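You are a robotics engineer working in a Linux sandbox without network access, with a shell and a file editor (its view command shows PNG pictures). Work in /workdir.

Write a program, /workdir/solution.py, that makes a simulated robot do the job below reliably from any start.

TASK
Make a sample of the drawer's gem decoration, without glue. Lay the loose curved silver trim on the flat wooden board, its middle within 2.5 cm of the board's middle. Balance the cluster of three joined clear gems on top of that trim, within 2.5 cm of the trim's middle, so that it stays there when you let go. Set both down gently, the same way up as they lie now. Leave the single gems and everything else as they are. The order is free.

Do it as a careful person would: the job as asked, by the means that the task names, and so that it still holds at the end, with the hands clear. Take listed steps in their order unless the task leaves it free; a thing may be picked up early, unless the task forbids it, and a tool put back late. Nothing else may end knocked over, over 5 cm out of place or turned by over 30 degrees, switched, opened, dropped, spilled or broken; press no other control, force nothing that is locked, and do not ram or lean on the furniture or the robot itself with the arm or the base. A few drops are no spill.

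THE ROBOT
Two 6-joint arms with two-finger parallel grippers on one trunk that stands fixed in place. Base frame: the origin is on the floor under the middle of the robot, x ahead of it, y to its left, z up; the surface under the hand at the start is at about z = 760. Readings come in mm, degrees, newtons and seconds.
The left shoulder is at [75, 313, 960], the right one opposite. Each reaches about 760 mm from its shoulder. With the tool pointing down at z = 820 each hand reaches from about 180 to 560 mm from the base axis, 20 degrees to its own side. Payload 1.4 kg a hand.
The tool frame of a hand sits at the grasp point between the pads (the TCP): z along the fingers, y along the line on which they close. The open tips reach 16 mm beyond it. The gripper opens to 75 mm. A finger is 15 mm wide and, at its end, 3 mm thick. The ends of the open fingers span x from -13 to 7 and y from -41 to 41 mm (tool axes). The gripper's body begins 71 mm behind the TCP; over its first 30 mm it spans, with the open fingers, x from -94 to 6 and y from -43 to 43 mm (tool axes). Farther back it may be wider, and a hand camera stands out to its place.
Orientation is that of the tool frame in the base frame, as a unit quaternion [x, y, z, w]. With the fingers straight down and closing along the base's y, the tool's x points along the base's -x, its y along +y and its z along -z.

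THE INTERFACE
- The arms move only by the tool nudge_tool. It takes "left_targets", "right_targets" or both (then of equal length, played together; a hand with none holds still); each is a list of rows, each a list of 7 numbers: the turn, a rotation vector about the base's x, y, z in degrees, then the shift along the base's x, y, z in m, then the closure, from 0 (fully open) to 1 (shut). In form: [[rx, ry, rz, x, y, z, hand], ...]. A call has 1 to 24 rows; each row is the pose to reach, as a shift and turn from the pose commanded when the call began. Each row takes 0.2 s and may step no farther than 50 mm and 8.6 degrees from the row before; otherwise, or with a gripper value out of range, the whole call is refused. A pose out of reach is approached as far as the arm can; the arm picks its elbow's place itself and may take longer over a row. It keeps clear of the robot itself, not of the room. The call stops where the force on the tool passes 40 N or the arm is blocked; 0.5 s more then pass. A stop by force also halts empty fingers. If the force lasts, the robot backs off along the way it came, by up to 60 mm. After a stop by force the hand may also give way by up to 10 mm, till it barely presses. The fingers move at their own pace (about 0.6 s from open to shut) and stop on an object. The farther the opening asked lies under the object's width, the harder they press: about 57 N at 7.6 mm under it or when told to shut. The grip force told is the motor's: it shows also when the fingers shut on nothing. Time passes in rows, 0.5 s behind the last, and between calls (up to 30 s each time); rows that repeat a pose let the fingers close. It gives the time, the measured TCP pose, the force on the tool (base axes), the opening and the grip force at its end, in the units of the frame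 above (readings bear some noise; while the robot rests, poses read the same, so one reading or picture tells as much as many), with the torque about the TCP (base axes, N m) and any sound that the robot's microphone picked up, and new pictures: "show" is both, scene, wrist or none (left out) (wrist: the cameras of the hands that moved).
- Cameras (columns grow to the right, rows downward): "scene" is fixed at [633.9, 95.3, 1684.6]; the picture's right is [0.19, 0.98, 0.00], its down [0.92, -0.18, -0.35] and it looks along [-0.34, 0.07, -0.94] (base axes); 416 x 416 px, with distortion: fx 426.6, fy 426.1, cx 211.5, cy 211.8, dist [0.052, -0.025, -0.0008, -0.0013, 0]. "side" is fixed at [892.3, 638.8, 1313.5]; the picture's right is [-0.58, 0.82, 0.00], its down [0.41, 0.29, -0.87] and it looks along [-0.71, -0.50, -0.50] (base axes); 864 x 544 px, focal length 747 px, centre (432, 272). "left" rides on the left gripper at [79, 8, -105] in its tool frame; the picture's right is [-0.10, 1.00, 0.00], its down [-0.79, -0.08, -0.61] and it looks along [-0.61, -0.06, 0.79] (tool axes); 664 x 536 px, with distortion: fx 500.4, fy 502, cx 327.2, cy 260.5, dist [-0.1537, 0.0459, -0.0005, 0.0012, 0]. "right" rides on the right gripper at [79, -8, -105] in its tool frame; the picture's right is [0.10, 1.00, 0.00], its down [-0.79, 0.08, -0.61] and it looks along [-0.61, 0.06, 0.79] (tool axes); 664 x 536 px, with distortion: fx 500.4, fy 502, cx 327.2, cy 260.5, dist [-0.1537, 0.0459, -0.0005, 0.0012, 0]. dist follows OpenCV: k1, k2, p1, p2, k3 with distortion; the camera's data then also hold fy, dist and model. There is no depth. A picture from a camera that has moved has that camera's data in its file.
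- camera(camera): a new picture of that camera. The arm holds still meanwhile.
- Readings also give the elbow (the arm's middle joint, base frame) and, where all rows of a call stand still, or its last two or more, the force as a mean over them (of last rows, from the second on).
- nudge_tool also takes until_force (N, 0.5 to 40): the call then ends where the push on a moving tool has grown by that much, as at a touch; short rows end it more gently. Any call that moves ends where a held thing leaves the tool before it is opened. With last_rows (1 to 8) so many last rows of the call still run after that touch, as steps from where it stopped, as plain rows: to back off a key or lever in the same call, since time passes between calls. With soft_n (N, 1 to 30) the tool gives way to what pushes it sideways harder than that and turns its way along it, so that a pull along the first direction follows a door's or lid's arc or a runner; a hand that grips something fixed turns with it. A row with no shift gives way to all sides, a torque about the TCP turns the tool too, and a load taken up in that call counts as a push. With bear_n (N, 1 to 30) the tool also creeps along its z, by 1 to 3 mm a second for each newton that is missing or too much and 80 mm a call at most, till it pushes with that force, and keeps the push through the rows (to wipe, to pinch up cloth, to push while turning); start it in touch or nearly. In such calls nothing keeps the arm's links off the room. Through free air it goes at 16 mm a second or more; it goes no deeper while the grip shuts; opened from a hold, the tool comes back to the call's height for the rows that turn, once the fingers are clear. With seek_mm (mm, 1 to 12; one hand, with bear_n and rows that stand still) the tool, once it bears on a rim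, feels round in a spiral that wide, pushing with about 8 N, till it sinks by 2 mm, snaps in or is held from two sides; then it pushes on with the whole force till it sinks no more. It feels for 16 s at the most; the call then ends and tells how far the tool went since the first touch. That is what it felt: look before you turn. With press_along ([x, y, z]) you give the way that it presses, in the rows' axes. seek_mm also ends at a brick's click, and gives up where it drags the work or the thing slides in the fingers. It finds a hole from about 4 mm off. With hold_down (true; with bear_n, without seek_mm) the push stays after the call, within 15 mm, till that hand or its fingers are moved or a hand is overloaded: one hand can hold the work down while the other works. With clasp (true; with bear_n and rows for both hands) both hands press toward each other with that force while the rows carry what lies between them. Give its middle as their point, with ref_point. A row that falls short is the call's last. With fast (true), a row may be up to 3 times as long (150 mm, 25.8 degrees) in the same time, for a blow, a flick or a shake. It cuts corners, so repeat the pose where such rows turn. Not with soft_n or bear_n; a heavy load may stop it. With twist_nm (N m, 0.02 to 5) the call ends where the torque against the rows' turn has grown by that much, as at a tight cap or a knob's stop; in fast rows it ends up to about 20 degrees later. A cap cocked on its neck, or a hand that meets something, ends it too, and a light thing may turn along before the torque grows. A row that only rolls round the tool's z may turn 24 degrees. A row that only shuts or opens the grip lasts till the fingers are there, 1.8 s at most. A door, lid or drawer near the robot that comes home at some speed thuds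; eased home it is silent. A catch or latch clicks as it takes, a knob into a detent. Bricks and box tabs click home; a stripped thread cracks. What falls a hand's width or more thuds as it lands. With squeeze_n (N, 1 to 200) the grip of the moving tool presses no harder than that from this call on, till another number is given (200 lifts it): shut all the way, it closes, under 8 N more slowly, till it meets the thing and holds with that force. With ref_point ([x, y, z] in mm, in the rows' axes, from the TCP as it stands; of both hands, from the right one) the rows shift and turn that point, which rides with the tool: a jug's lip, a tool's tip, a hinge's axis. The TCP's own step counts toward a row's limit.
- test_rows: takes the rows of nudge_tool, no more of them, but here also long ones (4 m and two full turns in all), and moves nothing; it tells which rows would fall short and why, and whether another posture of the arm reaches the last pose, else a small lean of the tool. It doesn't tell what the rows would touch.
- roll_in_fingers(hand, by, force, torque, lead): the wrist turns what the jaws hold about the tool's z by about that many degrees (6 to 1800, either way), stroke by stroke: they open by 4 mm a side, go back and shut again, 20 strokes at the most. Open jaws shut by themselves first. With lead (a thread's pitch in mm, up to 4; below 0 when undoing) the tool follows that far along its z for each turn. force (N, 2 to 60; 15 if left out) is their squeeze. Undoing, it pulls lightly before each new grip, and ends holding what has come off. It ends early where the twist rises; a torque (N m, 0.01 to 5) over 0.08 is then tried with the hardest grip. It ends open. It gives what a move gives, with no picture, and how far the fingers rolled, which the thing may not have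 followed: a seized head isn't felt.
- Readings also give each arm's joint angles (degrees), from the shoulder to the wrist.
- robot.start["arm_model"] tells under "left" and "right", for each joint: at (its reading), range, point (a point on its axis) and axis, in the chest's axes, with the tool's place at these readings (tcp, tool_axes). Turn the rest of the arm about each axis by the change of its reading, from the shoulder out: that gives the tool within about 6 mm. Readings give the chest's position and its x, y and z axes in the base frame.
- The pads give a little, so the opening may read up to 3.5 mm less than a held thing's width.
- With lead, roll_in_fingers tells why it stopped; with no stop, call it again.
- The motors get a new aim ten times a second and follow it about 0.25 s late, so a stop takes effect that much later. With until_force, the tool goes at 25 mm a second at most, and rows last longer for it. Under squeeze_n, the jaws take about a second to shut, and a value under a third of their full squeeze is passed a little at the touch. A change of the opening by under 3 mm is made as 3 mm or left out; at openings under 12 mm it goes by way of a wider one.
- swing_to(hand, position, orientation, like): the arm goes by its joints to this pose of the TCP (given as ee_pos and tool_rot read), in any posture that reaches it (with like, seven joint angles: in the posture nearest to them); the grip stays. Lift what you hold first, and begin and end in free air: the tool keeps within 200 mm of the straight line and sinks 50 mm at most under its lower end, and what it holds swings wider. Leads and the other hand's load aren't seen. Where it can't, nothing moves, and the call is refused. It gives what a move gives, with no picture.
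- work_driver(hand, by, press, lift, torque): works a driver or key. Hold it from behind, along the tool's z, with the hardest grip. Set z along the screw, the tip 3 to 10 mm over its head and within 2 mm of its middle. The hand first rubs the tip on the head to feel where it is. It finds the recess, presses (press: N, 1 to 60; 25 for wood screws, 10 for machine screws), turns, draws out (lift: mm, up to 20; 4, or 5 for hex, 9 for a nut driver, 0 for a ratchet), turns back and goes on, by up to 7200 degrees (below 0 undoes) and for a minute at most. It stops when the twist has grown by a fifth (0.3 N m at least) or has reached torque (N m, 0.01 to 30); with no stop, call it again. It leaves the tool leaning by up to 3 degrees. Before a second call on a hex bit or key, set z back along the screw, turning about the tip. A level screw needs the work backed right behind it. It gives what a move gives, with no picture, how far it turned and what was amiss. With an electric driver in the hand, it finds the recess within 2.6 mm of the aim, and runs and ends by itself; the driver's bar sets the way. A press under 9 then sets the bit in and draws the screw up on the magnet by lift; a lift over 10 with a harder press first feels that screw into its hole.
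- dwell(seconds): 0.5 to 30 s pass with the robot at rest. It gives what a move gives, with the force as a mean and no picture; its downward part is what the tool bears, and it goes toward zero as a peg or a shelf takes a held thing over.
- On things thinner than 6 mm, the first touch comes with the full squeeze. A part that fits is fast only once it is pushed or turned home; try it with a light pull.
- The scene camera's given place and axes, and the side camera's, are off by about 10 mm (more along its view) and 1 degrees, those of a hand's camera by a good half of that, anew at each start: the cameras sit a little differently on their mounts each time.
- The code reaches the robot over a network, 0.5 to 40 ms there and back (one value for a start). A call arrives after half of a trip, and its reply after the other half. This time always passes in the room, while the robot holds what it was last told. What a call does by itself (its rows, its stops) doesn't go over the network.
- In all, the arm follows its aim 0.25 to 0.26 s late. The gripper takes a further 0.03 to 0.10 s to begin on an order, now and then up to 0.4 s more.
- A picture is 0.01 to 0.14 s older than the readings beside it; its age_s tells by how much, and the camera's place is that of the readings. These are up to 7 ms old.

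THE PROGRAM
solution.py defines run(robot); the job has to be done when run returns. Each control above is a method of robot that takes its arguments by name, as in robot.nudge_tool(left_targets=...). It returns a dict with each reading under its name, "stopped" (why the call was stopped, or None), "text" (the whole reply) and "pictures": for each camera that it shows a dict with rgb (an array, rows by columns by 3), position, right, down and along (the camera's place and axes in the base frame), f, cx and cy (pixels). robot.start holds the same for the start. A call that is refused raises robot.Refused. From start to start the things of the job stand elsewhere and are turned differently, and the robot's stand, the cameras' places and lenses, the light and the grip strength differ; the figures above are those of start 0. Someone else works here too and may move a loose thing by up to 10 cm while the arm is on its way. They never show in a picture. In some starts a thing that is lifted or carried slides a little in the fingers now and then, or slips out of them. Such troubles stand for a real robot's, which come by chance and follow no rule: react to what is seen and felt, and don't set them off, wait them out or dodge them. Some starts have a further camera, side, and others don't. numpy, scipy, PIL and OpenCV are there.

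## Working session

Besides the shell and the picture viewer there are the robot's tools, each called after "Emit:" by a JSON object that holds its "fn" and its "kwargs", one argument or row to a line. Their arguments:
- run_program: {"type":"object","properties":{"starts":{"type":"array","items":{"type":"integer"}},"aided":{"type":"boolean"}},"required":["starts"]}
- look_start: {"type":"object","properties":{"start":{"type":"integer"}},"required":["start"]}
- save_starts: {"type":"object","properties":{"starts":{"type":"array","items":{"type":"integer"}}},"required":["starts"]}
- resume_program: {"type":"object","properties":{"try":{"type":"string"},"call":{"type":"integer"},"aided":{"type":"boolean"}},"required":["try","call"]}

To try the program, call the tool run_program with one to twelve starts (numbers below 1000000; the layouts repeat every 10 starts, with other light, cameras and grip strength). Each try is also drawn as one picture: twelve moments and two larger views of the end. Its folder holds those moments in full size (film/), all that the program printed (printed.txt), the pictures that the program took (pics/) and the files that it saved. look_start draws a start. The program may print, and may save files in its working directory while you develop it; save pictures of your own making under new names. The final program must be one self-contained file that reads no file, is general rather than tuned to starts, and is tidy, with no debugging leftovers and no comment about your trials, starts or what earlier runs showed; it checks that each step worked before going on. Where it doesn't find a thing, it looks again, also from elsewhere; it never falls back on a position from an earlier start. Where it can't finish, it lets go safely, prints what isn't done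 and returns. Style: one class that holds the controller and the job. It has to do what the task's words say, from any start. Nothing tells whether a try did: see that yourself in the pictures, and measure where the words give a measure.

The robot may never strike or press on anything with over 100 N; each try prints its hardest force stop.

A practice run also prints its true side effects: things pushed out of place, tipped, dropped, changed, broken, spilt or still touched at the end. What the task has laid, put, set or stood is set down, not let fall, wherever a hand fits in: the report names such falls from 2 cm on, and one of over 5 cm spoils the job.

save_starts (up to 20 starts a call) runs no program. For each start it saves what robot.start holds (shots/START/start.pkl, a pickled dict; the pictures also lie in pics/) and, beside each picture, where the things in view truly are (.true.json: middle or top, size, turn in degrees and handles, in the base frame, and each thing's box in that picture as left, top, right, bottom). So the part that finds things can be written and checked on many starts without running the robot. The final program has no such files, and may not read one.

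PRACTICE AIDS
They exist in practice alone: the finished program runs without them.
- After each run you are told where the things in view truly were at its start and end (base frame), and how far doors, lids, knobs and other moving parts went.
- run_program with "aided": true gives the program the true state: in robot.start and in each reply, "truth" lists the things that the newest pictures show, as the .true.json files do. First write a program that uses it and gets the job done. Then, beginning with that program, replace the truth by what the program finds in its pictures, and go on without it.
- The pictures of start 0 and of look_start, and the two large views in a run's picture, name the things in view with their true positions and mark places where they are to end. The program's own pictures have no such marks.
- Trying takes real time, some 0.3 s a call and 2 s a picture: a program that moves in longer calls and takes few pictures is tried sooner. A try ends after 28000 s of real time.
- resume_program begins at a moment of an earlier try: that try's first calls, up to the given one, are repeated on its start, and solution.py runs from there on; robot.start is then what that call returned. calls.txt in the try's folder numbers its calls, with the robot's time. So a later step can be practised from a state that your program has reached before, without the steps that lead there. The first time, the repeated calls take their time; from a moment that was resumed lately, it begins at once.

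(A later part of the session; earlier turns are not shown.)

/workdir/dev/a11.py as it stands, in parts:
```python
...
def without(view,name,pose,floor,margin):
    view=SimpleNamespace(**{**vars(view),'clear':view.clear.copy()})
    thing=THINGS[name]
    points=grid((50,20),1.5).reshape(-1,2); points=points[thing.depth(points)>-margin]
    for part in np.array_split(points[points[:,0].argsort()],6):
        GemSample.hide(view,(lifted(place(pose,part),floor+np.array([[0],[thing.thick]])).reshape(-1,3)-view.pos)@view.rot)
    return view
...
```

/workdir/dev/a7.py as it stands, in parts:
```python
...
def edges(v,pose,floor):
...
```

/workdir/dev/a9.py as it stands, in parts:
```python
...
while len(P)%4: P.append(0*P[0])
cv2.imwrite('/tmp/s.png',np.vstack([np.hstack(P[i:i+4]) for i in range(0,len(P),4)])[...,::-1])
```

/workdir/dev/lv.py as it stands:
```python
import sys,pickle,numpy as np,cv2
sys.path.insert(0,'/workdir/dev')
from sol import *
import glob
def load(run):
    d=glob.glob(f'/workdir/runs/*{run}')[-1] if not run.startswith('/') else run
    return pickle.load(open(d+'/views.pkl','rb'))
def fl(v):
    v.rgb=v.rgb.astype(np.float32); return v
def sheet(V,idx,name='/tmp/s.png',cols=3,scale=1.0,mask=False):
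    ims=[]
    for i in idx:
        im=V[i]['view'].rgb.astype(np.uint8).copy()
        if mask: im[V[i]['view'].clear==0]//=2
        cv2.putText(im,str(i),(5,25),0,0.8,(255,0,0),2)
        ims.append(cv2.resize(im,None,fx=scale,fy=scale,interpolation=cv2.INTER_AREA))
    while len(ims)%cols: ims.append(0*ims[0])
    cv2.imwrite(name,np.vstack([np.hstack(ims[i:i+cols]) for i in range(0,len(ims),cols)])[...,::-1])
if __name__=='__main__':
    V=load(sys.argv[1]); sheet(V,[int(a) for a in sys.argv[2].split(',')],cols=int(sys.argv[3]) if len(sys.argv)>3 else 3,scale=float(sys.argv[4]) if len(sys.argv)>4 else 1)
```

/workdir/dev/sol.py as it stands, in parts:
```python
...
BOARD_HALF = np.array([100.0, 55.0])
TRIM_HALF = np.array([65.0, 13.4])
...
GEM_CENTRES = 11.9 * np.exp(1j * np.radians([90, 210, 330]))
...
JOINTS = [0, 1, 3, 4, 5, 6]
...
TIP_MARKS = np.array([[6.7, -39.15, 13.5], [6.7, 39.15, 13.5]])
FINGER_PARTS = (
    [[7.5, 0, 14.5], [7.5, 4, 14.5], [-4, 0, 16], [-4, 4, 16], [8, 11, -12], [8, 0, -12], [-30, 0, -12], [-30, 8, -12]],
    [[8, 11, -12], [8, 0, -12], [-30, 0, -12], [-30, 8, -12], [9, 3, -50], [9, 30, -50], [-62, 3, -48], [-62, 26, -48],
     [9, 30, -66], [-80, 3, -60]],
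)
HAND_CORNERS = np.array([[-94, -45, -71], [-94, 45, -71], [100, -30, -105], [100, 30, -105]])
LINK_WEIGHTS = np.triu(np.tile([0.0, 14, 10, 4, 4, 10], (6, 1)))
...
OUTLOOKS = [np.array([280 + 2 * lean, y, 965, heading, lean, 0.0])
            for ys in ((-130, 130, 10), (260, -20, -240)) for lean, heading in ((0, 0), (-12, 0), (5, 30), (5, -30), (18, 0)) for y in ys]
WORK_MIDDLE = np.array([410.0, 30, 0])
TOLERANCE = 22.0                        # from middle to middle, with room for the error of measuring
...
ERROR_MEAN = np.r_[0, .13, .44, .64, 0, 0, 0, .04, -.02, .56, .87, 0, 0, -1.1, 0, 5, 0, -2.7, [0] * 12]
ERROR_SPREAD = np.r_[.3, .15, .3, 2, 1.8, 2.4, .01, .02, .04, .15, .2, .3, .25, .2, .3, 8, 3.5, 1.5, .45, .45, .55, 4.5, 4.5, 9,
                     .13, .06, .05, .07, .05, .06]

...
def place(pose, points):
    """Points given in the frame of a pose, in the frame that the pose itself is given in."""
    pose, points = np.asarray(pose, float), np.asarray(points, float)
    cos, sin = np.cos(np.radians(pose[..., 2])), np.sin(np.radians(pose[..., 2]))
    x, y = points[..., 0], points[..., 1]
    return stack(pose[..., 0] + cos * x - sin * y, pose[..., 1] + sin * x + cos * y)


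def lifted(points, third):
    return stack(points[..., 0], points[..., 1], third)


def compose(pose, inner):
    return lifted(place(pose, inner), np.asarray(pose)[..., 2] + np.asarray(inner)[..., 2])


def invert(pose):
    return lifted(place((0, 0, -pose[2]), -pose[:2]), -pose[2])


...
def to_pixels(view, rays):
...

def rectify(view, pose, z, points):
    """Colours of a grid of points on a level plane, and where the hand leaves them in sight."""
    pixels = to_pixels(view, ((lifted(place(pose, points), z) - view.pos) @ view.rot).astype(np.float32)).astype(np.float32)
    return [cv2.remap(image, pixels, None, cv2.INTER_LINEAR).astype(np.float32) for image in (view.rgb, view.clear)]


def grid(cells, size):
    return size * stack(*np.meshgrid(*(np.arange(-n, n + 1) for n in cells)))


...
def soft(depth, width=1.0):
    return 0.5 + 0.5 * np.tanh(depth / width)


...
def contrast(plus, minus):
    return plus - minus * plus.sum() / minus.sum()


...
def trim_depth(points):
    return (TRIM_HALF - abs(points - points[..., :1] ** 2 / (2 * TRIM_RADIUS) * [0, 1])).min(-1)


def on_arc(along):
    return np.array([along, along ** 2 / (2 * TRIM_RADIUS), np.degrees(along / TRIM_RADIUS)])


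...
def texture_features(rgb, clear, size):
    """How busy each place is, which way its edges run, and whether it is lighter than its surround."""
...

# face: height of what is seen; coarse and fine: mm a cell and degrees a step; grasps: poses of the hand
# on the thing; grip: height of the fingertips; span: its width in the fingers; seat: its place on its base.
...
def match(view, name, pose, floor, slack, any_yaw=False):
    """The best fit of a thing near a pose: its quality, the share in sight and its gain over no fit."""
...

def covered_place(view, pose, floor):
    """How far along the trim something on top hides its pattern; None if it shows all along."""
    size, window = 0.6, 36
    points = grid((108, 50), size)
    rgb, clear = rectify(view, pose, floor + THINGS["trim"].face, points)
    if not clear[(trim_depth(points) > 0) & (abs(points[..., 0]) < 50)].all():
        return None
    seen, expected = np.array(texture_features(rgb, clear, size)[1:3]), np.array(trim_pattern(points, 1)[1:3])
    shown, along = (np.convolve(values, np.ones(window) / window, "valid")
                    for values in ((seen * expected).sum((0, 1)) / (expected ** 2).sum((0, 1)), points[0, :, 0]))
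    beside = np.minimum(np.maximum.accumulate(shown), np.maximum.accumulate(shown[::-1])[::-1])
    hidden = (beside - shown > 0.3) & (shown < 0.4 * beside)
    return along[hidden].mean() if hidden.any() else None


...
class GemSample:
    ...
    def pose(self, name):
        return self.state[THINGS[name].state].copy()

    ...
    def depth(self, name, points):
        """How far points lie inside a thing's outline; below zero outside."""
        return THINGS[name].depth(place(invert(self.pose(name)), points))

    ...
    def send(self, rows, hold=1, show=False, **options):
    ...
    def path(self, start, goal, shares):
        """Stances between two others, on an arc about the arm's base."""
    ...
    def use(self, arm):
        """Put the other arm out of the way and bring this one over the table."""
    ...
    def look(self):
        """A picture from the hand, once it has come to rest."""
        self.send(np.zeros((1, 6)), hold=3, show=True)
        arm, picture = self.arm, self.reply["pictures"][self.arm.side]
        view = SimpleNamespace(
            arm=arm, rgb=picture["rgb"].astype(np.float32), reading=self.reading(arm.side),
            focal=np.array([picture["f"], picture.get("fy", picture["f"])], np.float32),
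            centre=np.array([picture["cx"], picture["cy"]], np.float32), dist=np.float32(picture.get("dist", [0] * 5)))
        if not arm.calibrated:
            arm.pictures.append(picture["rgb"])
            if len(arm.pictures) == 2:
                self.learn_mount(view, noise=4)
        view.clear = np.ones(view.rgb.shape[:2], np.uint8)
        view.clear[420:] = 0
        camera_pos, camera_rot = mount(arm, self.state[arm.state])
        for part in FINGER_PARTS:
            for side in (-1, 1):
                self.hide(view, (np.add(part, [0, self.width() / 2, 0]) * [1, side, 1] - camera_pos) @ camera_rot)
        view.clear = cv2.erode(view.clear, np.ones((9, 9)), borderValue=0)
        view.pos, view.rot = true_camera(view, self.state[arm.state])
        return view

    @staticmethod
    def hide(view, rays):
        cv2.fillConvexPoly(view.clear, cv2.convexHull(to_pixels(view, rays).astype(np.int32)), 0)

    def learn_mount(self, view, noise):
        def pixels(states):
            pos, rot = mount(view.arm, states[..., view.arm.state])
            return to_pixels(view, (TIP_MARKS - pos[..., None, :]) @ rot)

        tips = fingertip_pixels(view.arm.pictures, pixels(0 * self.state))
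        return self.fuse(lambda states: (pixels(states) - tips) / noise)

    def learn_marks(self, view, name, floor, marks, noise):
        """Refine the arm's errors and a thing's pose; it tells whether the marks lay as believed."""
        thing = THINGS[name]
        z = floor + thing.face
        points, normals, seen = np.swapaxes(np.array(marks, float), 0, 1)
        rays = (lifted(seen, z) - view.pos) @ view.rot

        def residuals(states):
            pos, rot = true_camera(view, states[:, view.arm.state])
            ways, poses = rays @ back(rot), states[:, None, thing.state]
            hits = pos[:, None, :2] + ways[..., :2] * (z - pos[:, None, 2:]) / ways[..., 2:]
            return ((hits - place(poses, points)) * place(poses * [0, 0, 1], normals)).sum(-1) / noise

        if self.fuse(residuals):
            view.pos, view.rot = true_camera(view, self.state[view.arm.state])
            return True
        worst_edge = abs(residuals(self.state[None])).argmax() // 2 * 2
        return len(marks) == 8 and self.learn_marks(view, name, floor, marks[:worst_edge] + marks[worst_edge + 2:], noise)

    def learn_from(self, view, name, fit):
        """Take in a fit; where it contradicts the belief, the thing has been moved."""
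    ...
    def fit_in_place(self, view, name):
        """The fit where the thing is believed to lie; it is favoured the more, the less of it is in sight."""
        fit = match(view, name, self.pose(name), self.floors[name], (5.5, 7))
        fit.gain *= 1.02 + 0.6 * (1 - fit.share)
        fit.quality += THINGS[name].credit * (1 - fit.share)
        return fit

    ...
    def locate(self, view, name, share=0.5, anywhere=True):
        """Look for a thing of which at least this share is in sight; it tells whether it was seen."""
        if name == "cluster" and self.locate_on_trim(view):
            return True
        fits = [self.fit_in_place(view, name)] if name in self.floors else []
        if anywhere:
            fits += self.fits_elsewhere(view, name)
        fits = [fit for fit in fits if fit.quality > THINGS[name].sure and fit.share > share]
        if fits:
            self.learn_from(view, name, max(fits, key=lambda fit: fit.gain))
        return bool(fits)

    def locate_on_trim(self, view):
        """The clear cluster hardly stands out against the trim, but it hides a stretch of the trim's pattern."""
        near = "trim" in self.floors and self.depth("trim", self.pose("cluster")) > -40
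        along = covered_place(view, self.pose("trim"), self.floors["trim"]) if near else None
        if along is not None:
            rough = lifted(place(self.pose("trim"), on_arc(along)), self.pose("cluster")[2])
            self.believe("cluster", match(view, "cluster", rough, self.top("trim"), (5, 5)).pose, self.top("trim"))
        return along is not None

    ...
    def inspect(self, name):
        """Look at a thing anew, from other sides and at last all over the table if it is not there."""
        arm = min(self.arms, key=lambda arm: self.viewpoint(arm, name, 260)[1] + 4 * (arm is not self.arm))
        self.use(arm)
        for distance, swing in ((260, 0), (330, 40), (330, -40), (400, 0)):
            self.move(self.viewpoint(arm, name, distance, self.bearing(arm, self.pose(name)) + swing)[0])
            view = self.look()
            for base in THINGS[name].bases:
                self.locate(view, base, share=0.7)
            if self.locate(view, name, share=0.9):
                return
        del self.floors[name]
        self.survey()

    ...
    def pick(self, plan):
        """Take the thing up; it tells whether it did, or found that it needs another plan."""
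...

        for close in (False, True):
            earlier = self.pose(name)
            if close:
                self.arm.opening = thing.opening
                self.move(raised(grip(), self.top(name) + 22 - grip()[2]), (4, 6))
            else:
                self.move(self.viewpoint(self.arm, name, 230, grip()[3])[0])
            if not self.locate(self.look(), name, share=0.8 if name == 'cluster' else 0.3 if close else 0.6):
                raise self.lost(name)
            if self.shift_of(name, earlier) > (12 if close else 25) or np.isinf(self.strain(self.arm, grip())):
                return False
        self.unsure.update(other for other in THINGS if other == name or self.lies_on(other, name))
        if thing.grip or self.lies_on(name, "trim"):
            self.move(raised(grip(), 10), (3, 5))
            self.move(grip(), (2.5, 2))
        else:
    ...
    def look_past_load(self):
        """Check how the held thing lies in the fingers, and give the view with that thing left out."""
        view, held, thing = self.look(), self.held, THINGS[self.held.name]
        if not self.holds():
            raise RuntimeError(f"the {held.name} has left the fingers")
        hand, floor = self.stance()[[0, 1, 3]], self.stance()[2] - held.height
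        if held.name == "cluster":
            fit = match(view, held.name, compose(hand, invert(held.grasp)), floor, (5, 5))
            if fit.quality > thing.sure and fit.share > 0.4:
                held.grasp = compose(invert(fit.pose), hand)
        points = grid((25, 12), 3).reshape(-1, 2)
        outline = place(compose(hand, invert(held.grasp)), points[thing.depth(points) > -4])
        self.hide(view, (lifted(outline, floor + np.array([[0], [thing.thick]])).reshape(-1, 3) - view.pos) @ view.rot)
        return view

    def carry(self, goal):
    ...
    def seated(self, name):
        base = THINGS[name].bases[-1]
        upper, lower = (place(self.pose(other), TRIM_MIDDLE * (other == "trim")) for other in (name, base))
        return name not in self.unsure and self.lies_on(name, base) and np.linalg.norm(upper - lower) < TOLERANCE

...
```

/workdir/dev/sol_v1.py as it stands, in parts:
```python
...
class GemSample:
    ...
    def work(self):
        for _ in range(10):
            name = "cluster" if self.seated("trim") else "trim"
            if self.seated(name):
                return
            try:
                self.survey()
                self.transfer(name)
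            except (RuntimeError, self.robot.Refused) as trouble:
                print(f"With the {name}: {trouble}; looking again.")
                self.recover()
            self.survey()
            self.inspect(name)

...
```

```bash
cd /workdir && awk '/^LOOK 17/{p=1} /^LOOK 18/{p=0} p' runs/015_start60/trace.txt | grep -v match | cut -c1-190 | tail -14; echo; awk '/^LOOK 11/{p=1} /^LOOK 13/{p=0} p' runs/015_start59/trace.txt | grep -v match | cut -c1-190
```

```text
  c121 t=307.4 l rows=15 d=[ 24.  -27.5 -10.9] st=[360.6 -63.9 870.3 -75.9   1.5   0.1] w=74.6 g=0.0 F=[-5.4, 8.3, -1.7] q3=24.9 REACH 
  c122 t=308.6 l rows=12 d=[ 17.5 -21.2 -10.2] st=[360.3 -63.3 866.4 -79.1   1.    0.1] w=74.6 g=0.0 F=[-0.8, 0.0, -0.4] q3=25.8 REACH 
  c123 t=309.9 l rows=23 d=[ 33.8 -39.9 -16. ] st=[362.8 -67.3 870.  -83.4   1.2   1.2] w=74.6 g=0.1 F=[-2.6, 4.7, -0.3] q3=23.0 REACH 
  c124 t=311.4 l rows=23 d=[ 31.5 -35.7 -19.7] st=[361.3 -64.6 862.9 -87.4  -0.2   0.5] w=74.6 g=0.1 F=[2.5, -2.5, -0.2] q3=25.1 REACH 
  c125 t=312.8 l rows=21 d=[ 33.  -38.2 -12.3] st=[364.  -66.9 862.8 -91.6  -0.5   1.3] w=74.6 g=0.0 F=[1.5, -0.9, 0.6] q3=25.0 REACH 
  c126 t=314.1 l rows=20 d=[ 30.5 -35.7 -12.2] st=[364.8 -67.5 862.9 -96.1  -1.    1.4] w=74.6 g=0.0 F=[-1.9, 3.6, -0.6] q3=25.1 REACH 
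  c127 t=315.5 l rows=19 d=[ 29.9 -35.  -12.1] st=[ 367.2  -67.9  861.  -100.6   -2.     1.6] w=74.6 g=0.0 F=[-1.5, 3.6, -0.8] q3=24.9 REACH 
  !! move RuntimeError('the hand does not get to where it is sent')
  !! pick RuntimeError('the hand does not get to where it is sent')
PLAN cluster left grasp=[  3.   -1.8 240. ] lean=0.0 spot=None 
  c128 t=318.0 l rows=18 d=[ 27.7 -34.3 -10.1] st=[ 370.7  -71.7  856.1 -110.7   -4.2    1.9] w=74.6 g=0.1 F=[3.2, -4.3, -0.4] q3=25.9 REACH 
  c129 t=321.8 l rows=15 d=[ 24.9 -30.2  -4.8] st=[ 398.5 -100.9  850.7 -162.8  -14.2   -0.6] w=74.6 g=0.0 F=[3.3, -5.0, 1.0] q3=48.8 
 moved goal=[ 399.  -101.7  853.  -162.6  -15.     0. ] off=[-0.5  0.8 -2.3 -0.2  0.8 -0.6] 
  c130 t=323.1 l rows=1 d=[0. 0. 0.] st=[ 398.5 -100.9  850.7 -162.8  -14.2   -0.6] w=74.6 g=0.0 F=[4.0, -5.3, 0.3] q3=48.8 

LOOK 11 
   learn trim n=3 noise=0.8 unmoved=True 
 locate trim True pose=[399.7  67.7 -58. ] floor=760.0 err=[-7.3 -9.7  1. ] z=778.0 tilt=7 REL=[ 6.1 -1.4  0.7] [4.8s]
  c46 t=175.2 l rows=4 d=[ -0.5  -0.3 -24.7] st=[402.4  65.3 791.2 -58.6   1.2   0.3] w=67.2 g=0.1 F=[0.7, -0.1, 2.2] q3=78.4 
  c47 t=176.7 l rows=3 d=[ -2.6   2.1 -11.5] st=[399.   67.4 778.9 -57.7   0.3  -0.1] w=67.2 g=0.1 F=[-1.9, 2.3, 1.2] q3=79.2 
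 moved goal=[399.7  67.7 780.  -58.    0.    0. ] off=[-0.7 -0.3 -1.1  0.3  0.3 -0.1] 
  c48 t=178.0 l rows=3 d=[ 0.7  0.1 -9. ] st=[398.7  68.2 770.6 -57.6  -0.1  -0.3] w=67.2 g=0.0 F=[-1.0, 0.3, 0.7] q3=79.4 
 moved goal=[399.7  67.7 770.  -58.    0.    0. ] off=[-1.1  0.6  0.6  0.4 -0.1 -0.3] 
  c49 t=181.8 l rows=1 d=[0. 0. 0.] st=[398.4  68.5 769.6 -57.8  -0.4  -0.3] w=26.8 g=21.8 F=[-2.6, 2.3, 1.2] q3=79.0 
PICKED True w=26.8 [10.3s]
  c50 t=183.4 l rows=4 d=[ 0.   0.3 23. ] st=[393.   71.9 778.8 -57.8  -1.8  -0.9] w=26.8 g=22.7 F=[0.8, 0.0, -2.3] q3=78.2 
  c51 t=184.8 l rows=3 d=[ 0.   0.2 13.8] st=[393.5  71.8 793.4 -57.8  -1.9  -0.9] w=26.8 g=22.6 F=[2.1, -0.6, -2.6] q3=76.9 
  c52 t=187.8 l rows=11 d=[-77.6  -9.2   1.6] st=[320.9  66.7 797.5 -98.    0.7   0.1] w=26.8 g=22.5 F=[0.1, -0.4, -0.8] q3=104.0 
 moved goal=[317.8  66.7 793.6 261.3   0.    0. ] off=[   3.1    0.     3.9 -359.3    0.7    0.1] 
  c53 t=189.2 l rows=1 d=[0. 0. 0.] st=[320.9  66.6 797.5 -98.    0.7   0.1] w=26.8 g=22.6 F=[2.3, -1.8, -1.5] q3=104.0 
LOOK 12 
 inhand grasp=[0. 0. 0.] truth=(array([331.2,  74.6, 257. ]), 807.0, 7) stance=[320.9  66.6 797.5 -98.    0.7   0.1] 
   learn board n=4 noise=0.1 unmoved=False 
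   believe board 
   learn board n=4 noise=0.1 unmoved=False 
 locate board True pose=[323.1  61.9  81.3] floor=760.0 err=[-9.9 -8.1  0.3] z=764.0 tilt=0 
  c54 t=190.8 l rows=3 d=[ -4.1  -4.5 -12. ] st=[318.7  58.5 794.7 -99.4   0.8   0.8] w=26.8 g=22.5 F=[1.2, 0.9, 1.8] q3=103.9 
  c55 t=192.1 l rows=3 d=[-1.4  4.1 -9.4] st=[315.5  62.9 782.7 -98.9   0.   -0.3] w=26.8 g=22.2 F=[-1.7, 1.5, 1.1] q3=104.6 
 moved goal=[317.2  62.8 785.6 261.3   0.    0. ] off=[  -1.7    0.2   -2.8 -360.2    0.    -0.3] 
  c56 t=193.5 l rows=3 d=[ 1.7 -0.2 -2.5] st=[315.5  64.1 780.6 -98.8  -0.2  -0.5] w=26.8 g=21.5 F=[-1.6, 2.8, 0.7] q3=104.6 
  c57 t=194.4 l rows=1 d=[ 0.   0.  -2.5] st=[316.3  63.2 779.7 -98.8  -0.   -0.3] w=26.8 g=21.8 F=[-1.5, 1.0, 0.8] q3=104.6 
  c58 t=195.4 l rows=1 d=[ 0.   0.  -2.5] st=[316.8  62.9 778.4 -98.8  -0.   -0.3] w=26.8 g=21.3 F=[-0.3, -0.5, 3.0] q3=104.6 
  c59 t=196.3 l rows=1 d=[ 0.   0.  -2.5] st=[316.9  63.  778.  -98.8  -0.   -0.3] w=26.8 g=22.0 F=[-1.5, 1.7, 3.0] q3=104.6 
  c60 t=197.3 l rows=1 d=[ 0.   0.  -2.5] st=[316.9  63.2 777.  -98.8  -0.   -0.3] w=26.8 g=22.2 F=[-1.7, 1.5, 3.2] q3=104.6 
  c61 t=198.2 l rows=1 d=[ 0.   0.  -2.5] st=[316.8  63.5 774.8 -98.8  -0.2  -0.4] w=26.8 g=21.3 F=[-0.4, 1.3, 4.7] q3=104.6 
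  c62 t=199.2 l rows=1 d=[ 0.   0.  -2.5] st=[316.9  63.9 772.9 -98.7  -0.4  -0.4] w=26.8 g=21.5 F=[-0.8, 1.1, 4.6] q3=104.7 
  c63 t=200.1 l rows=1 d=[ 0.   0.  -2.5] st=[317.4  64.4 770.1 -98.7  -0.4  -0.3] w=26.8 g=21.6 F=[-1.0, 0.3, 7.1] q3=104.9 
  !! touch_down RuntimeError('there is nothing to touch where it was seen')
  !! put RuntimeError('there is nothing to touch where it was seen')
  c64 t=201.7 l rows=4 d=[ 0.1  0.4 22.6] st=[314.3  67.1 777.7 -98.7  -1.   -0.9] w=26.8 g=21.0 F=[0.3, 0.0, -2.1] q3=104.7 
  c65 t=203.3 l rows=4 d=[ 0.1  0.2 15. ] st=[315.5  66.7 792.5 -98.7  -0.9  -0.8] w=26.8 g=21.4 F=[1.2, -0.8, -2.6] q3=103.4 
  c66 t=206.3 l rows=11 d=[84.8  6.2 -0.8] st=[399.7  64.4 800.7 -58.4   0.6   0.5] w=26.8 g=21.2 F=[-4.0, 2.9, 0.3] q3=77.4 
  c67 t=207.7 l rows=3 d=[-1.2  4.1 -8.6] st=[398.6  67.5 795.3 -57.6  -0.3   0. ] w=26.8 g=21.4 F=[-3.2, 1.2, 0.6] q3=77.2 
 moved goal=[398.4  68.5 792.5 -57.8  -0.4  -0.3] off=[ 0.2 -0.9  2.8  0.2  0.1  0.3] 
  c68 t=208.9 l rows=2 d=[0. 0. 0.] st=[398.6  67.6 795.2 -57.6  -0.3   0. ] w=26.8 g=21.6 F=[-1.7, 1.0, 1.0] q3=77.2 
 moved goal=[398.6  67.5 795.3 -57.6  -0.3   0. ] off=[ 0.   0.1 -0.1  0.   0.   0. ] 
  c69 t=210.4 l rows=3 d=[-0.  -0.1 -2.5] st=[398.3  68.2 791.4 -57.6  -0.6  -0. ] w=26.8 g=22.1 F=[-3.0, 1.7, 0.3] q3=77.2 
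  c70 t=211.8 l rows=3 d=[ 0.3 -0.7 -2.4] st=[400.2  66.6 789.5 -57.5  -0.1   0.1] w=26.8 g=21.9 F=[-0.1, -0.1, 0.6] q3=77.2 
  c71 t=213.2 l rows=3 d=[-1.6  0.9 -2.6] st=[398.9  67.8 786.1 -57.5  -0.3   0. ] w=26.8 g=21.1 F=[0.4, -1.4, 0.0] q3=78.0 
  c72 t=214.6 l rows=3 d=[-0.3 -0.3 -2.5] st=[398.2  68.4 784.7 -57.6  -0.3  -0.3] w=26.8 g=21.6 F=[-1.1, 0.6, 1.1] q3=78.4 
  c73 t=215.9 l rows=3 d=[ 0.4 -1.  -2.5] st=[397.2  69.4 781.9 -57.6  -0.6  -0.3] w=26.8 g=21.5 F=[-4.2, 2.5, -0.2] q3=78.3 
  c74 t=217.3 l rows=3 d=[ 1.3 -2.  -2.4] st=[398.1  68.6 778.8 -57.5  -0.7  -0.1] w=26.8 g=21.2 F=[-4.7, 3.2, 0.4] q3=78.1 
  c75 t=218.7 l rows=3 d=[ 0.5 -1.1 -2.4] st=[401.   65.4 775.7 -57.5   0.3   0.3] w=26.8 g=21.0 F=[0.2, -0.6, 0.4] q3=78.6 
  c76 t=220.1 l rows=3 d=[-2.4  2.1 -2.7] st=[399.6  66.7 773.6 -57.6  -0.1   0.1] w=26.8 g=21.5 F=[-0.4, 0.3, 1.5] q3=78.8 
  c77 t=221.5 l rows=3 d=[-1.   0.8 -2.6] st=[397.4  67.8 771.2 -57.6  -0.3   0. ] w=26.8 g=21.1 F=[-0.4, 0.4, 1.8] q3=79.5 
  c78 t=222.4 l rows=1 d=[ 0.   0.  -2.5] st=[397.7  68.  770.9 -57.6  -0.3   0. ] w=26.8 g=21.2 F=[0.2, -0.4, 2.3] q3=79.5 
  c79 t=223.4 l rows=1 d=[ 0.   0.  -2.5] st=[397.6  67.8 770.7 -57.6  -0.3   0. ] w=26.8 g=21.2 F=[0.2, 0.1, 3.6] q3=79.5 
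  c80 t=224.3 l rows=1 d=[ 0.   0.  -2.5] st=[397.8  68.2 770.4 -57.6  -0.3   0. ] w=26.8 g=20.8 F=[-2.1, 1.5, 3.6] q3=79.5 
  c81 t=225.3 l rows=1 d=[0.  0.  3.5] st=[397.9  68.5 770.5 -57.6  -0.3   0. ] w=26.8 g=21.2 F=[-2.3, 1.7, 3.2] q3=79.5 
 touched goal=[398.6  67.5 769.6 -57.6  -0.3   0. ] off=[-0.6  1.   0.9 -0.  -0.  -0. ] 
  c82 t=226.2 l rows=1 d=[0. 0. 3.] st=[397.8  68.6 770.8 -57.6  -0.3   0. ] w=26.8 g=20.9 F=[-2.0, 2.1, 1.1] q3=79.5 
  c83 t=227.2 l rows=1 d=[0. 0. 3.] st=[397.3  68.8 771.  -57.6  -0.5  -0.1] w=26.8 g=21.0 F=[-2.8, 2.3, 0.3] q3=79.5 
   believe trim 
  c84 t=229.4 l rows=1 d=[0. 0. 0.] st=[398.   68.2 772.3 -57.6  -0.4   0.1] w=74.8 g=0.0 F=[-0.1, 0.2, 0.5] q3=79.1 
  c85 t=231.2 l rows=5 d=[ 0.1  0.8 57.8] st=[395.1  70.6 820.4 -57.6  -1.4  -0.5] w=74.8 g=0.1 F=[0.6, 0.3, -2.2] q3=74.4 
  c86 t=232.6 l rows=3 d=[0.  0.1 9.7] st=[394.7  70.6 829.2 -57.6  -1.4  -0.5] w=74.8 g=0.1 F=[2.7, -2.4, -1.7] q3=73.5 
  c87 t=235.4 l rows=8 d=[-22.9  24.6  66.4] st=[371.9  90.6 907.1 -34.9  -9.1   0.6] w=74.8 g=0.0 F=[-7.3, 5.9, -2.7] q3=58.7 
 moved goal=[370.9  93.5 897.7 -34.4 -10.    0. ] off=[ 1.  -2.9  9.4 -0.4  0.9  0.6] 
  c88 t=236.8 l rows=1 d=[0. 0. 0.] st=[372.1  90.6 907.6 -34.9  -9.    0.6] w=74.8 g=0.2 F=[-4.0, 2.9, -1.5] q3=58.6 
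```

```bash
cd /workdir && cp dev/sol.py dev/sol_v4b.py && python - <<'EOF'
import re
s=open('dev/sol.py').read()
def rep(a,b,n=1):
    global s
    assert s.count(a)==n,(s.count(a),a)
    s=s.replace(a,b)

# constants
rep('''FINGER_PARTS = (
    [[7.5, 0, 14.5], [7.5, 4, 14.5], [-4, 0, 16], [-4, 4, 16], [8, 11, -12], [8, 0, -12], [-30, 0, -12], [-30, 8, -12]],
    [[8, 11, -12], [8, 0, -12], [-30, 0, -12], [-30, 8, -12], [9, 3, -50], [9, 30, -50], [-62, 3, -48], [-62, 26, -48],
     [9, 30, -66], [-80, 3, -60]],
)
''','''FINGER_END = [[7.5, 0, 14.5], [7.5, 4, 14.5], [-4, 0, 16], [-4, 4, 16]]
FINGER_WAIST = [[8, 11, -12], [8, 0, -12], [-30, 0, -12], [-30, 8, -12]]
FINGER_ROOT = [[9, 3, -50], [9, 30, -50], [-62, 3, -48], [-62, 26, -48], [9, 30, -66], [-80, 3, -60]]
''')
rep("for part in FINGER_PARTS:","for part in (FINGER_END + FINGER_WAIST, FINGER_WAIST + FINGER_ROOT):")
rep('''            for ys in ((-130, 130, 10), (260, -20, -240)) for lean, heading in ((0, 0), (-12, 0), (5, 30), (5, -30), (18, 0)) for y in ys]
''','''            for row in ((-130, 130, 10), (260, -20, -240))
            for lean, heading in ((0, 0), (-12, 0), (5, 30), (5, -30), (18, 0))
            for y in row]
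''')
rep('''ERROR_SPREAD = np.r_[.3, .15, .3, 2, 1.8, 2.4, .01, .02, .04, .15, .2, .3, .25, .2, .3, 8, 3.5, 1.5, .45, .45, .55, 4.5, 4.5, 9,
                     .13, .06, .05, .07, .05, .06]''','''ERROR_SPREAD = np.r_[.3, .15, .3, 2, 1.8, 2.4, .01, .02, .04, .15, .2, .3, .25, .2, .3, 8, 3.5, 1.5,
                     .45, .45, .55, 4.5, 4.5, 9, .13, .06, .05, .07, .05, .06]''')
a=s.index('# face: height of what is seen'); b=s.index('@cache')
s=s[:a]+'''# Seeing. face: height of what is seen; coarse, fine: mm a cell and degrees a step of the search;
# slack: how far the coarse search may be off; sure: least quality of a fit; trust, credit: what a fit in
# the believed place gains, as such and for its hidden share; noise: of a fit; first_sight, before_pick:
# the shares that must be in sight at first, and from afar and from near before a pick.
# Handling. grasps: poses of the hand on the thing; leans: cost of each lean of the hand; grip: height of
# the fingertips; span: the thing's width in the fingers; seat: its place on its base, the last of bases.
THINGS = {
    "board": SimpleNamespace(
        state=slice(60, 63), thick=9, half=BOARD_HALF, period=180, depth=board_depth, bases=[],
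        features=wood_features, pattern=board_pattern, face=9, coarse=(5, 6), fine=(2, 1), slack=(6, 6),
        sure=0.6, trust=0, credit=0.4, noise=3.5, first_sight=0.68),
    "trim": SimpleNamespace(
        state=slice(63, 66), thick=24, half=TRIM_HALF + [0, 14], period=360, depth=trim_depth, bases=["board"],
        features=texture_features, pattern=trim_pattern, face=23, coarse=(2.6, 8), fine=(0.6, 1), slack=(14, 5),
        sure=0.5, trust=0, credit=0.05, noise=0.4, first_sight=0.8, before_pick=(0.6, 0.3),
        grasps=np.array([on_arc(x) + [0, 0, flip] for x in (-52, -36, -18, 0, 18, 36, 52) for flip in (0, 180)]),
        leans={0: 0, 5: 0, 10: 0.1, 15: 0.3, 20: 0.8, 25: 1.6, 30: 2.7, 35: 7, 40: 14},
        grip=8, span=27, opening=66, squeeze=25, seat=(0, -6)),
    "cluster": SimpleNamespace(
        state=slice(66, 69), thick=6, half=np.array([21, 21]), period=120, depth=cluster_depth, bases=["board", "trim"],
        features=texture_features, pattern=cluster_pattern, face=2.5, coarse=(2, 15), fine=(0.5, 2), slack=(5, 5),
        sure=0.45, trust=0.06, credit=0, noise=0.4, first_sight=0.9, before_pick=(0.7, 0.7),
        grasps=np.array([compose((0, 0, yaw), (0, 3.5, flip)) for yaw in (0, 120, 240) for flip in (0, 180)]),
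        leans={0: 0, 5: 4}, grip=0, span=36, opening=56, squeeze=20, seat=(0, 1)),
}


'''+s[b:]

# hide / without as plain functions
rep('''    @staticmethod
    def hide(view, rays):
        cv2.fillConvexPoly(view.clear, cv2.convexHull(to_pixels(view, rays).astype(np.int32)), 0)

''','')
rep("self.hide(view, (np.add(part","hide(view, (np.add(part")
rep('''def rectify(view''','''def hide(view, rays):
    cv2.fillConvexPoly(view.clear, cv2.convexHull(to_pixels(view, rays).astype(np.int32)), 0)


def rectify(view''')
rep('''def covered_place(''','''def without(view, name, pose, floor):
    """The view with a thing left out, and with it all that it hides."""
    thing, view = THINGS[name], SimpleNamespace(**{**vars(view), "clear": view.clear.copy()})
    points = grid((25, 12), 3).reshape(-1, 2)
    points = points[thing.depth(points) > -4]
    for part in filter(len, (points[abs(points[:, 0] - x) <= 12] for x in range(-60, 61, 24))):
        corners = lifted(place(pose, part), floor + np.array([[0], [thing.thick]])).reshape(-1, 3)
        hide(view, (corners - view.pos) @ view.rot)
    return view


def covered_place(''')
rep('''        points = grid((25, 12), 3).reshape(-1, 2)
        outline = place(compose(hand, invert(held.grasp)), points[thing.depth(points) > -4])
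        self.hide(view, (lifted(outline, floor + np.array([[0], [thing.thick]])).reshape(-1, 3) - view.pos) @ view.rot)
        return view
''','''        return without(view, held.name, compose(hand, invert(held.grasp)), floor)
''')
rep("fit.quality += THINGS[name].credit * (1 - fit.share)","fit.quality += THINGS[name].trust + THINGS[name].credit * (1 - fit.share)")
rep('''        if name == "cluster" and self.locate_on_trim(view):
            return True
''','''        if name == "cluster" and "trim" in self.floors:
            if self.locate_on_trim(view):
                return True
            view = without(view, "trim", self.pose("trim"), self.floors["trim"])
''')
rep('''near = "trim" in self.floors and self.depth("trim", self.pose("cluster")) > -40''','''near = self.depth("trim", self.pose("cluster")) > -40''')
rep("share=0.8 if name == 'cluster' else 0.3 if close else 0.6","share=thing.before_pick[close]")
rep("if self.locate(view, name, share=0.9):","if self.locate(view, name, share=0.85):")
open('dev/sol.py','w').write(s)
EOF
awk 'length>120{print FILENAME":"NR": "length": "$0}' dev/sol.py
```

```text
dev/sol.py:168: 124:     pixels = to_pixels(view, ((lifted(place(pose, points), z) - view.pos) @ view.rot).astype(np.float32)).astype(np.float32)
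dev/sol.py:256: 127:     return [0.6 * busy, edges.real, edges.imag, 0.4 * contrast(soft(depth + 3) * soft(1 - depth, 0.6), soft(depth - 1.3, 0.6))]
dev/sol.py:313: 121:         score, share = cv2.matchTemplate(features, layers, cv2.TM_CCORR), cv2.matchTemplate(clear, weights, cv2.TM_CCORR)
dev/sol.py:371: 129:             marks += [[place(side, (across, end)), place(side, (1, 0)), place(compose(pose, side), (np.polyval(line, end), end))]
dev/sol.py:379: 129:     return [[point, normal, place(pose, point)] for point, normal in (((0, 0), (1, 0)), ((-end, 0), (0, 1)), ((end, 0), (0, 1)))]
dev/sol.py:417: 122:             points=np.array(model["point"])[JOINTS] @ chest.T + origin, axes=axes / np.linalg.norm(axes, axis=1)[:, None],
dev/sol.py:418: 125:             tcp=chest @ model["tcp"] + origin, tool=Rotation.from_matrix(chest @ np.array(model["tool_axes"]).T).as_matrix(),
dev/sol.py:529: 121:             self.send(np.c_[Rotation.from_matrix(rot[1:] @ rot[0].T).as_rotvec(degrees=True), (pos[1:] - pos[0]) / 1000])
dev/sol.py:641: 122:         return len(marks) == 8 and self.learn_marks(view, name, floor, marks[:worst_edge] + marks[worst_edge + 2:], noise)
dev/sol.py:704: 126:         turns, leans, stretch = (a.ravel() for a in np.meshgrid(np.arange(-75, 76, 15), np.arange(-20, 26, 5), [1, 1.3, 1.6]))
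dev/sol.py:1014: 143:             print(f"Done: the {name} lies on the {base}." if self.seated(name) else f"Not done: the {name} is not in its place on the {base}.")
```

```bash
cd /workdir && python - <<'EOF'
s=open('dev/sol.py').read()
def rep(a,b,n=1):
    global s
    assert s.count(a)==n,(s.count(a),a)
    s=s.replace(a,b)
rep('''    pixels = to_pixels(view, ((lifted(place(pose, points), z) - view.pos) @ view.rot).astype(np.float32)).astype(np.float32)
''','''    rays = (lifted(place(pose, points), z) - view.pos) @ view.rot
    pixels = to_pixels(view, rays.astype(np.float32)).astype(np.float32)
''')
rep('''    return [0.6 * busy, edges.real, edges.imag, 0.4 * contrast(soft(depth + 3) * soft(1 - depth, 0.6), soft(depth - 1.3, 0.6))]
''','''    rims = contrast(soft(depth + 3) * soft(1 - depth, 0.6), soft(depth - 1.3, 0.6))
    return [0.6 * busy, edges.real, edges.imag, 0.4 * rims]
''')
rep('''        score, share = cv2.matchTemplate(features, layers, cv2.TM_CCORR), cv2.matchTemplate(clear, weights, cv2.TM_CCORR)
''','''        score = cv2.matchTemplate(features, layers, cv2.TM_CCORR)
        share = cv2.matchTemplate(clear, weights, cv2.TM_CCORR)
''')
rep('''            marks += [[place(side, (across, end)), place(side, (1, 0)), place(compose(pose, side), (np.polyval(line, end), end))]
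                      for end in y[straight][[0, -1]]]
''','''            for end in y[straight][[0, -1]]:
                seen = place(compose(pose, side), (np.polyval(line, end), end))
                marks.append([place(side, (across, end)), place(side, (1, 0)), seen])
''')
rep('''    return [[point, normal, place(pose, point)] for point, normal in (((0, 0), (1, 0)), ((-end, 0), (0, 1)), ((end, 0), (0, 1)))]
''','''    marks = ((0, 0), (1, 0)), ((-end, 0), (0, 1)), ((end, 0), (0, 1))
    return [[point, normal, place(pose, point)] for point, normal in marks]
''')
rep('''            points=np.array(model["point"])[JOINTS] @ chest.T + origin, axes=axes / np.linalg.norm(axes, axis=1)[:, None],
            tcp=chest @ model["tcp"] + origin, tool=Rotation.from_matrix(chest @ np.array(model["tool_axes"]).T).as_matrix(),
''','''            points=np.array(model["point"])[JOINTS] @ chest.T + origin,
            axes=axes / np.linalg.norm(axes, axis=1)[:, None], tcp=chest @ model["tcp"] + origin,
            tool=Rotation.from_matrix(chest @ np.array(model["tool_axes"]).T).as_matrix(),
''')
rep('''            self.send(np.c_[Rotation.from_matrix(rot[1:] @ rot[0].T).as_rotvec(degrees=True), (pos[1:] - pos[0]) / 1000])
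''','''            turns = Rotation.from_matrix(rot[1:] @ rot[0].T).as_rotvec(degrees=True)
            self.send(np.c_[turns, (pos[1:] - pos[0]) / 1000])
''')
rep('''        worst_edge = abs(residuals(self.state[None])).argmax() // 2 * 2
        return len(marks) == 8 and self.learn_marks(view, name, floor, marks[:worst_edge] + marks[worst_edge + 2:], noise)
''','''        worst_edge = abs(residuals(self.state[None])).argmax() // 2 * 2
        other_edges = marks[:worst_edge] + marks[worst_edge + 2:]
        return len(marks) == 8 and self.learn_marks(view, name, floor, other_edges, noise)
''')
rep('''        turns, leans, stretch = (a.ravel() for a in np.meshgrid(np.arange(-75, 76, 15), np.arange(-20, 26, 5), [1, 1.3, 1.6]))
''','''        turns, leans, stretch = np.reshape(np.meshgrid(range(-75, 76, 15), range(-20, 26, 5), [1, 1.3, 1.6]), (3, -1))
''')
rep('''            print(f"Done: the {name} lies on the {base}." if self.seated(name) else f"Not done: the {name} is not in its place on the {base}.")
''','''            if self.seated(name):
                print(f"Done: the {name} lies on the {base}.")
            else:
                print(f"Not done: the {name} has not been seen in its place on the {base}.")
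''')
open('dev/sol.py','w').write(s)
EOF
awk 'length>120{print FILENAME":"NR": "length": "$0}' dev/sol.py
cat > dev/a12.py <<'EOF'
import sys; sys.path.insert(0,'dev')
from lv import *
cv2.setNumThreads(1)
np.set_printoptions(precision=0,suppress=True)
out=[]
for d in sorted(glob.glob('/workdir/runs/014_*'))[int(sys.argv[1])::2]:
    V=load(d)
    for i in range(len(V)-1):
        e=V[i]; n=V[i+1]
        if e['held'] or n['held']: continue
        v=fl(e['view']); s=n['state']; f=n['floors']
        if len(f)<3: continue
        # only keep believed poses that are fresh
        w=without(v,'trim',s[63:66],f['trim']); w=without(w,'cluster',s[66:69],f['cluster'])
        r=match(w,'cluster',WORK_MIDDLE,760,(220,320),True); g=match(w,'cluster',r.pose,760,(5,5))
        dc=np.hypot(*(g.pose[:2]-s[66:68])); dt=-trim_depth(place(invert(s[63:66]),g.pose))
        if g.quality>.36 and g.share>.5: print(d[-7:],i,g.pose,round(g.quality,2),round(g.share,2),'dc',round(dc),'dt',round(dt),flush=True)
        v.rgb=None
EOF
(python dev/a12.py 0 > /tmp/o0 & python dev/a12.py 1 > /tmp/o1; wait); cat /tmp/o0 /tmp/o1 | sort -k1,1 | head -70
```

```text
start48 1 [253. 136.  92.] 0.38 0.54 dc 314 dt 188
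start48 11 [248. 129.  90.] 0.4 0.95 dc 299 dt 103
start48 12 [ 250. -192.   90.] 0.41 0.81 dc 59 dt 291
start48 2 [242. 268.  94.] 0.51 0.64 dc 444 dt 183
start48 6 [274.  -8.  94.] 0.49 0.68 dc 160 dt 185
start48 7 [489. -58.  62.] 0.38 0.74 dc 215 dt 12
start48 8 [404.  60.  90.] 0.38 0.62 dc 247 dt 55
start51 14 [208. 194.  69.] 0.48 0.56 dc 397 dt 185
start51 17 [204.  29.  60.] 0.39 0.96 dc 252 dt 205
start51 25 [202. 169. 111.] 0.39 0.67 dc 377 dt 48
start51 30 [210.  40.  94.] 0.42 0.91 dc 258 dt 113
start51 32 [ 209. -214.  101.] 0.48 0.95 dc 138 dt 654
start51 33 [ 343. -181.   66.] 0.82 1.0 dc 62 dt 522
start51 35 [213.  11.  58.] 0.47 0.64 dc 178 dt 140
start52 11 [268.  36.  92.] 0.52 0.7 dc 183 dt 196
start52 2 [ 248. -191.   99.] 0.45 0.78 dc 276 dt 348
start52 7 [253. 318.  81.] 0.36 0.91 dc 368 dt 218
start53 10 [301. 121.  90.] 0.42 0.91 dc 248 dt 93
start53 11 [402. 206.  82.] 0.39 0.9 dc 281 dt 29
start53 12 [390. 217.   0.] 0.4 0.58 dc 292 dt 11
start53 13 [386. 220.   2.] 0.37 0.57 dc 294 dt 5
start53 14 [384. 222.   2.] 0.41 0.6 dc 295 dt 1
start53 15 [381. 223.   0.] 0.42 0.52 dc 302 dt -4
start53 16 [309. 120.  90.] 0.43 0.89 dc 236 dt 96
start53 18 [450. -68.  47.] 0.58 1.0 dc 113 dt 473
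start53 19 [ 308. -213.   88.] 0.41 0.6 dc 95 dt 770
start53 2 [461. -54.  45.] 0.73 0.77 dc 39 dt 160
start53 20 [ 308. -176.   88.] 0.39 0.85 dc 62 dt 645
start53 21 [ 358. -200.   58.] 0.78 0.56 dc 75 dt 770
start53 23 [ 310. -250.   86.] 0.38 0.94 dc 68 dt 901
start53 24 [ 358. -200.   56.] 0.62 1.0 dc 78 dt 768
start53 25 [ 308. -216.   90.] 0.39 0.68 dc 101 dt 778
start53 26 [ 308. -172.   92.] 0.4 0.77 dc 62 dt 632
start53 30 [308. 114.  90.] 0.39 0.91 dc 180 dt 103
start54 14 [308. 256.  92.] 0.45 0.7 dc 412 dt 116
start54 15 [308. 191.  92.] 0.52 0.71 dc 356 dt 124
start54 16 [307. 188.  90.] 0.55 0.58 dc 354 dt 127
start54 17 [422. 178.   4.] 0.43 1.0 dc 296 dt 42
start54 20 [ 484. -112.   32.] 0.74 1.0 dc 93 dt 326
start54 22 [308. -27.  90.] 0.46 0.81 dc 130 dt 370
start54 6 [569. -22.  56.] 0.39 0.66 dc 130 dt 40
start55 11 [ 199. -127.  113.] 0.41 0.56 dc 168 dt 230
start55 18 [308.  34.  64.] 0.48 0.68 dc 188 dt 59
start55 2 [220. -24.  84.] 0.38 1.0 dc 197 dt 253
start55 20 [206. -81.  82.] 0.41 0.81 dc 176 dt 159
start55 4 [ 405. -185.   81.] 0.47 0.96 dc 48 dt 238
start56 1 [432. -98.   4.] 0.8 0.52 dc 19 dt 47
start56 11 [ 312. -168.   92.] 0.45 0.95 dc 130 dt 192
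start56 2 [287. -24.  90.] 0.4 0.62 dc 160 dt 172
start58 1 [255. 118.  90.] 0.4 0.64 dc 296 dt 183
start58 10 [409. -30.  68.] 0.41 0.91 dc 172 dt 17
start58 16 [ 252. -191.   92.] 0.37 0.8 dc 58 dt 396
start58 2 [242. 272.  94.] 0.53 0.58 dc 449 dt 174
start58 6 [274. -10.  96.] 0.48 0.77 dc 158 dt 182
start58 9 [480. -57.  88.] 0.43 0.7 dc 207 dt 12
start59 1 [256. -42.  90.] 0.41 0.79 dc 199 dt 424
start59 11 [562. 348.   6.] 0.59 0.58 dc 466 dt 257
start59 13 [336.  -6.  98.] 0.44 0.67 dc 148 dt 1
start59 15 [ 250. -102.   92.] 0.4 0.93 dc 215 dt 139
start59 4 [ 488. -131.   24.] 0.39 0.99 dc 48 dt 228
start60 10 [ 262. -138.   92.] 0.46 0.52 dc 127 dt 161
start60 11 [262. -66.  88.] 0.43 0.96 dc 131 dt 92
start60 5 [ 379. -121.   75.] 0.72 0.56 dc 24 dt 296
start61 15 [393.  53.  37.] 0.52 0.62 dc 238 dt 6
start61 16 [209. 270.  86.] 0.42 0.76 dc 470 dt 191
start61 18 [210.  34.  94.] 0.51 0.59 dc 254 dt 185
start61 23 [210.  28.  88.] 0.39 0.7 dc 248 dt 118
start61 27 [331. 222.  77.] 0.37 0.51 dc 408 dt 1
start61 28 [209.  32.  92.] 0.38 0.88 dc 254 dt 115
start61 30 [ 203. -212.   -2.] 0.39 0.95 dc 144 dt 646
```

```bash
cd /workdir && cat > dev/a13.py <<'EOF'
import sys; sys.path.insert(0,'dev')
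from lv import *
cv2.setNumThreads(1)
out=[]
def stats(v,fit):
    points=grid((80,80),0.5)
    rgb,clear=rectify(v,fit.pose,fit.floor+2.5,points)
    if clear.sum()<100: return None
    F=np.array(texture_features(rgb,clear,0.5)[:3])
    r=abs((points@[1,1j])[...,None]-GEM_CENTRES)
    res=[]
    for k in range(3):
        m=(r[...,k]<7)&(clear>0)
        res.append([m.sum()/616,*(F[:,m].mean(1) if m.sum()>60 else [np.nan]*3)])
    return np.array(res), rgb[::2,::2].astype(np.uint8)
runs=sorted(glob.glob('/workdir/runs/014_*')+glob.glob('/workdir/runs/013_*')+glob.glob('/workdir/runs/015_start52'))
for d in runs[int(sys.argv[1])::2]:
    V=load(d)
    for i in range(len(V)-1):
        e=V[i]; n=V[i+1]
        if e['held'] or n['held']: continue
        v=fl(e['view']); s=n['state']; f=n['floors']
        w=without(v,'trim',s[63:66],f['trim']) if 'trim' in f else v
        dist=lambda g: np.linalg.norm(lifted(g.pose,760)-v.pos)
        t=e['truth']['cluster']; tz=t[1] if t else 763
        fl_=760 if tz<768 else 769 if tz<780 else None
        r=match(w,'cluster',WORK_MIDDLE,760,(220,320),True); g=match(w,'cluster',r.pose,760,(5,5))
        fits=[g]
        if t and np.hypot(*(g.pose[:2]-t[0][:2]))<35 and fl_:
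            w2=without(w,'cluster',g.pose,760); r=match(w2,'cluster',WORK_MIDDLE,760,(220,320),True); fits.append(match(w,'cluster',r.pose,760,(5,5)))
        elif t and fl_:
            r=match(w,'cluster',t[0],fl_,(30,30),True); fits.append(match(w,'cluster',r.pose,fl_,(5,5)))
        for g in fits:
            st=stats(w,g) if g.share>.5 and g.quality>.3 else None
            if st: out.append(dict(run=d[-11:],i=i,pose=g.pose,q=g.quality,share=g.share,dist=dist(g),off=np.hypot(*(g.pose[:2]-t[0][:2])) if t else -1,st=st[0],im=st[1]))
        v.rgb=None
pickle.dump(out,open(f'/tmp/gate{sys.argv[1]}.pkl','wb'))
EOF
time (python dev/a13.py 0 & python dev/a13.py 1; wait)
```

```text
Still running in the background as job /tmp/bash_jobs.1000/375d6446e708 (pid 6025).
```

```bash
cd /workdir && cat /tmp/bash_jobs.1000/375d6446e708/stderr | tail -5; cat > dev/a14.py <<'EOF'
import pickle,numpy as np,cv2
R=pickle.load(open('/tmp/gate0.pkl','rb'))+pickle.load(open('/tmp/gate1.pkl','rb'))
for r in R:
    s=r['st']; iso=s[:,1]-np.hypot(s[:,2],s[:,3])
    r['iso']=np.nanmin(iso); r['busy']=np.nanmin(s[:,1])
T=[r for r in R if 0<=r['off']<35]; F=[r for r in R if r['off']>=35]
print(len(T),len(F),len(R))
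import matplotlib; matplotlib.use('Agg'); import matplotlib.pyplot as plt
fig,ax=plt.subplots(1,2,figsize=(14,6))
for a,k in zip(ax,('iso','busy')):
    for S,c in((T,'g'),(F,'r')):
        a.scatter([r['q'] for r in S],[r[k] for r in S],c=c,s=[6+30*(r['share']>.7) for r in S],alpha=.6)
    a.set_xlabel('q'); a.set_ylabel(k); a.grid()
plt.tight_layout(); plt.savefig('/tmp/s.png',dpi=80)
def sheet(S,name):
    ims=[]
    for r in S[:30]:
        im=cv2.resize(r['im'],(130,130)); cv2.putText(im,f"{r['q']:.2f} {r['iso']:.2f} {r['share']:.1f}",(1,12),0,.42,(255,0,0),1); cv2.putText(im,f"{r['run'][-2:]}:{r['i']} d{r['dist']:.0f}",(1,126),0,.42,(255,0,0),1); ims.append(im)
    while len(ims)%10: ims.append(0*ims[0])
    return np.vstack([np.hstack(ims[i:i+10]) for i in range(0,len(ims),10)])
cv2.imwrite('/tmp/t.png',np.vstack([sheet(sorted([r for r in F if r['q']>.36],key=lambda r:-r['iso']),''),sheet(sorted(T,key=lambda r:r['iso'])[:20],'')])[...,::-1])
EOF
python dev/a14.py
```

```text
real	13m19.032s
user	23m20.007s
sys	0m30.169s
188 222 410Traceback (most recent call last):
  File "/workdir/dev/a14.py", line 8, in <module>
    import matplotlib; matplotlib.use('Agg'); import matplotlib.pyplot as plt
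    ^^^^^^^^^^^^^^^^^
ModuleNotFoundError: No module named 'matplotlib'
```

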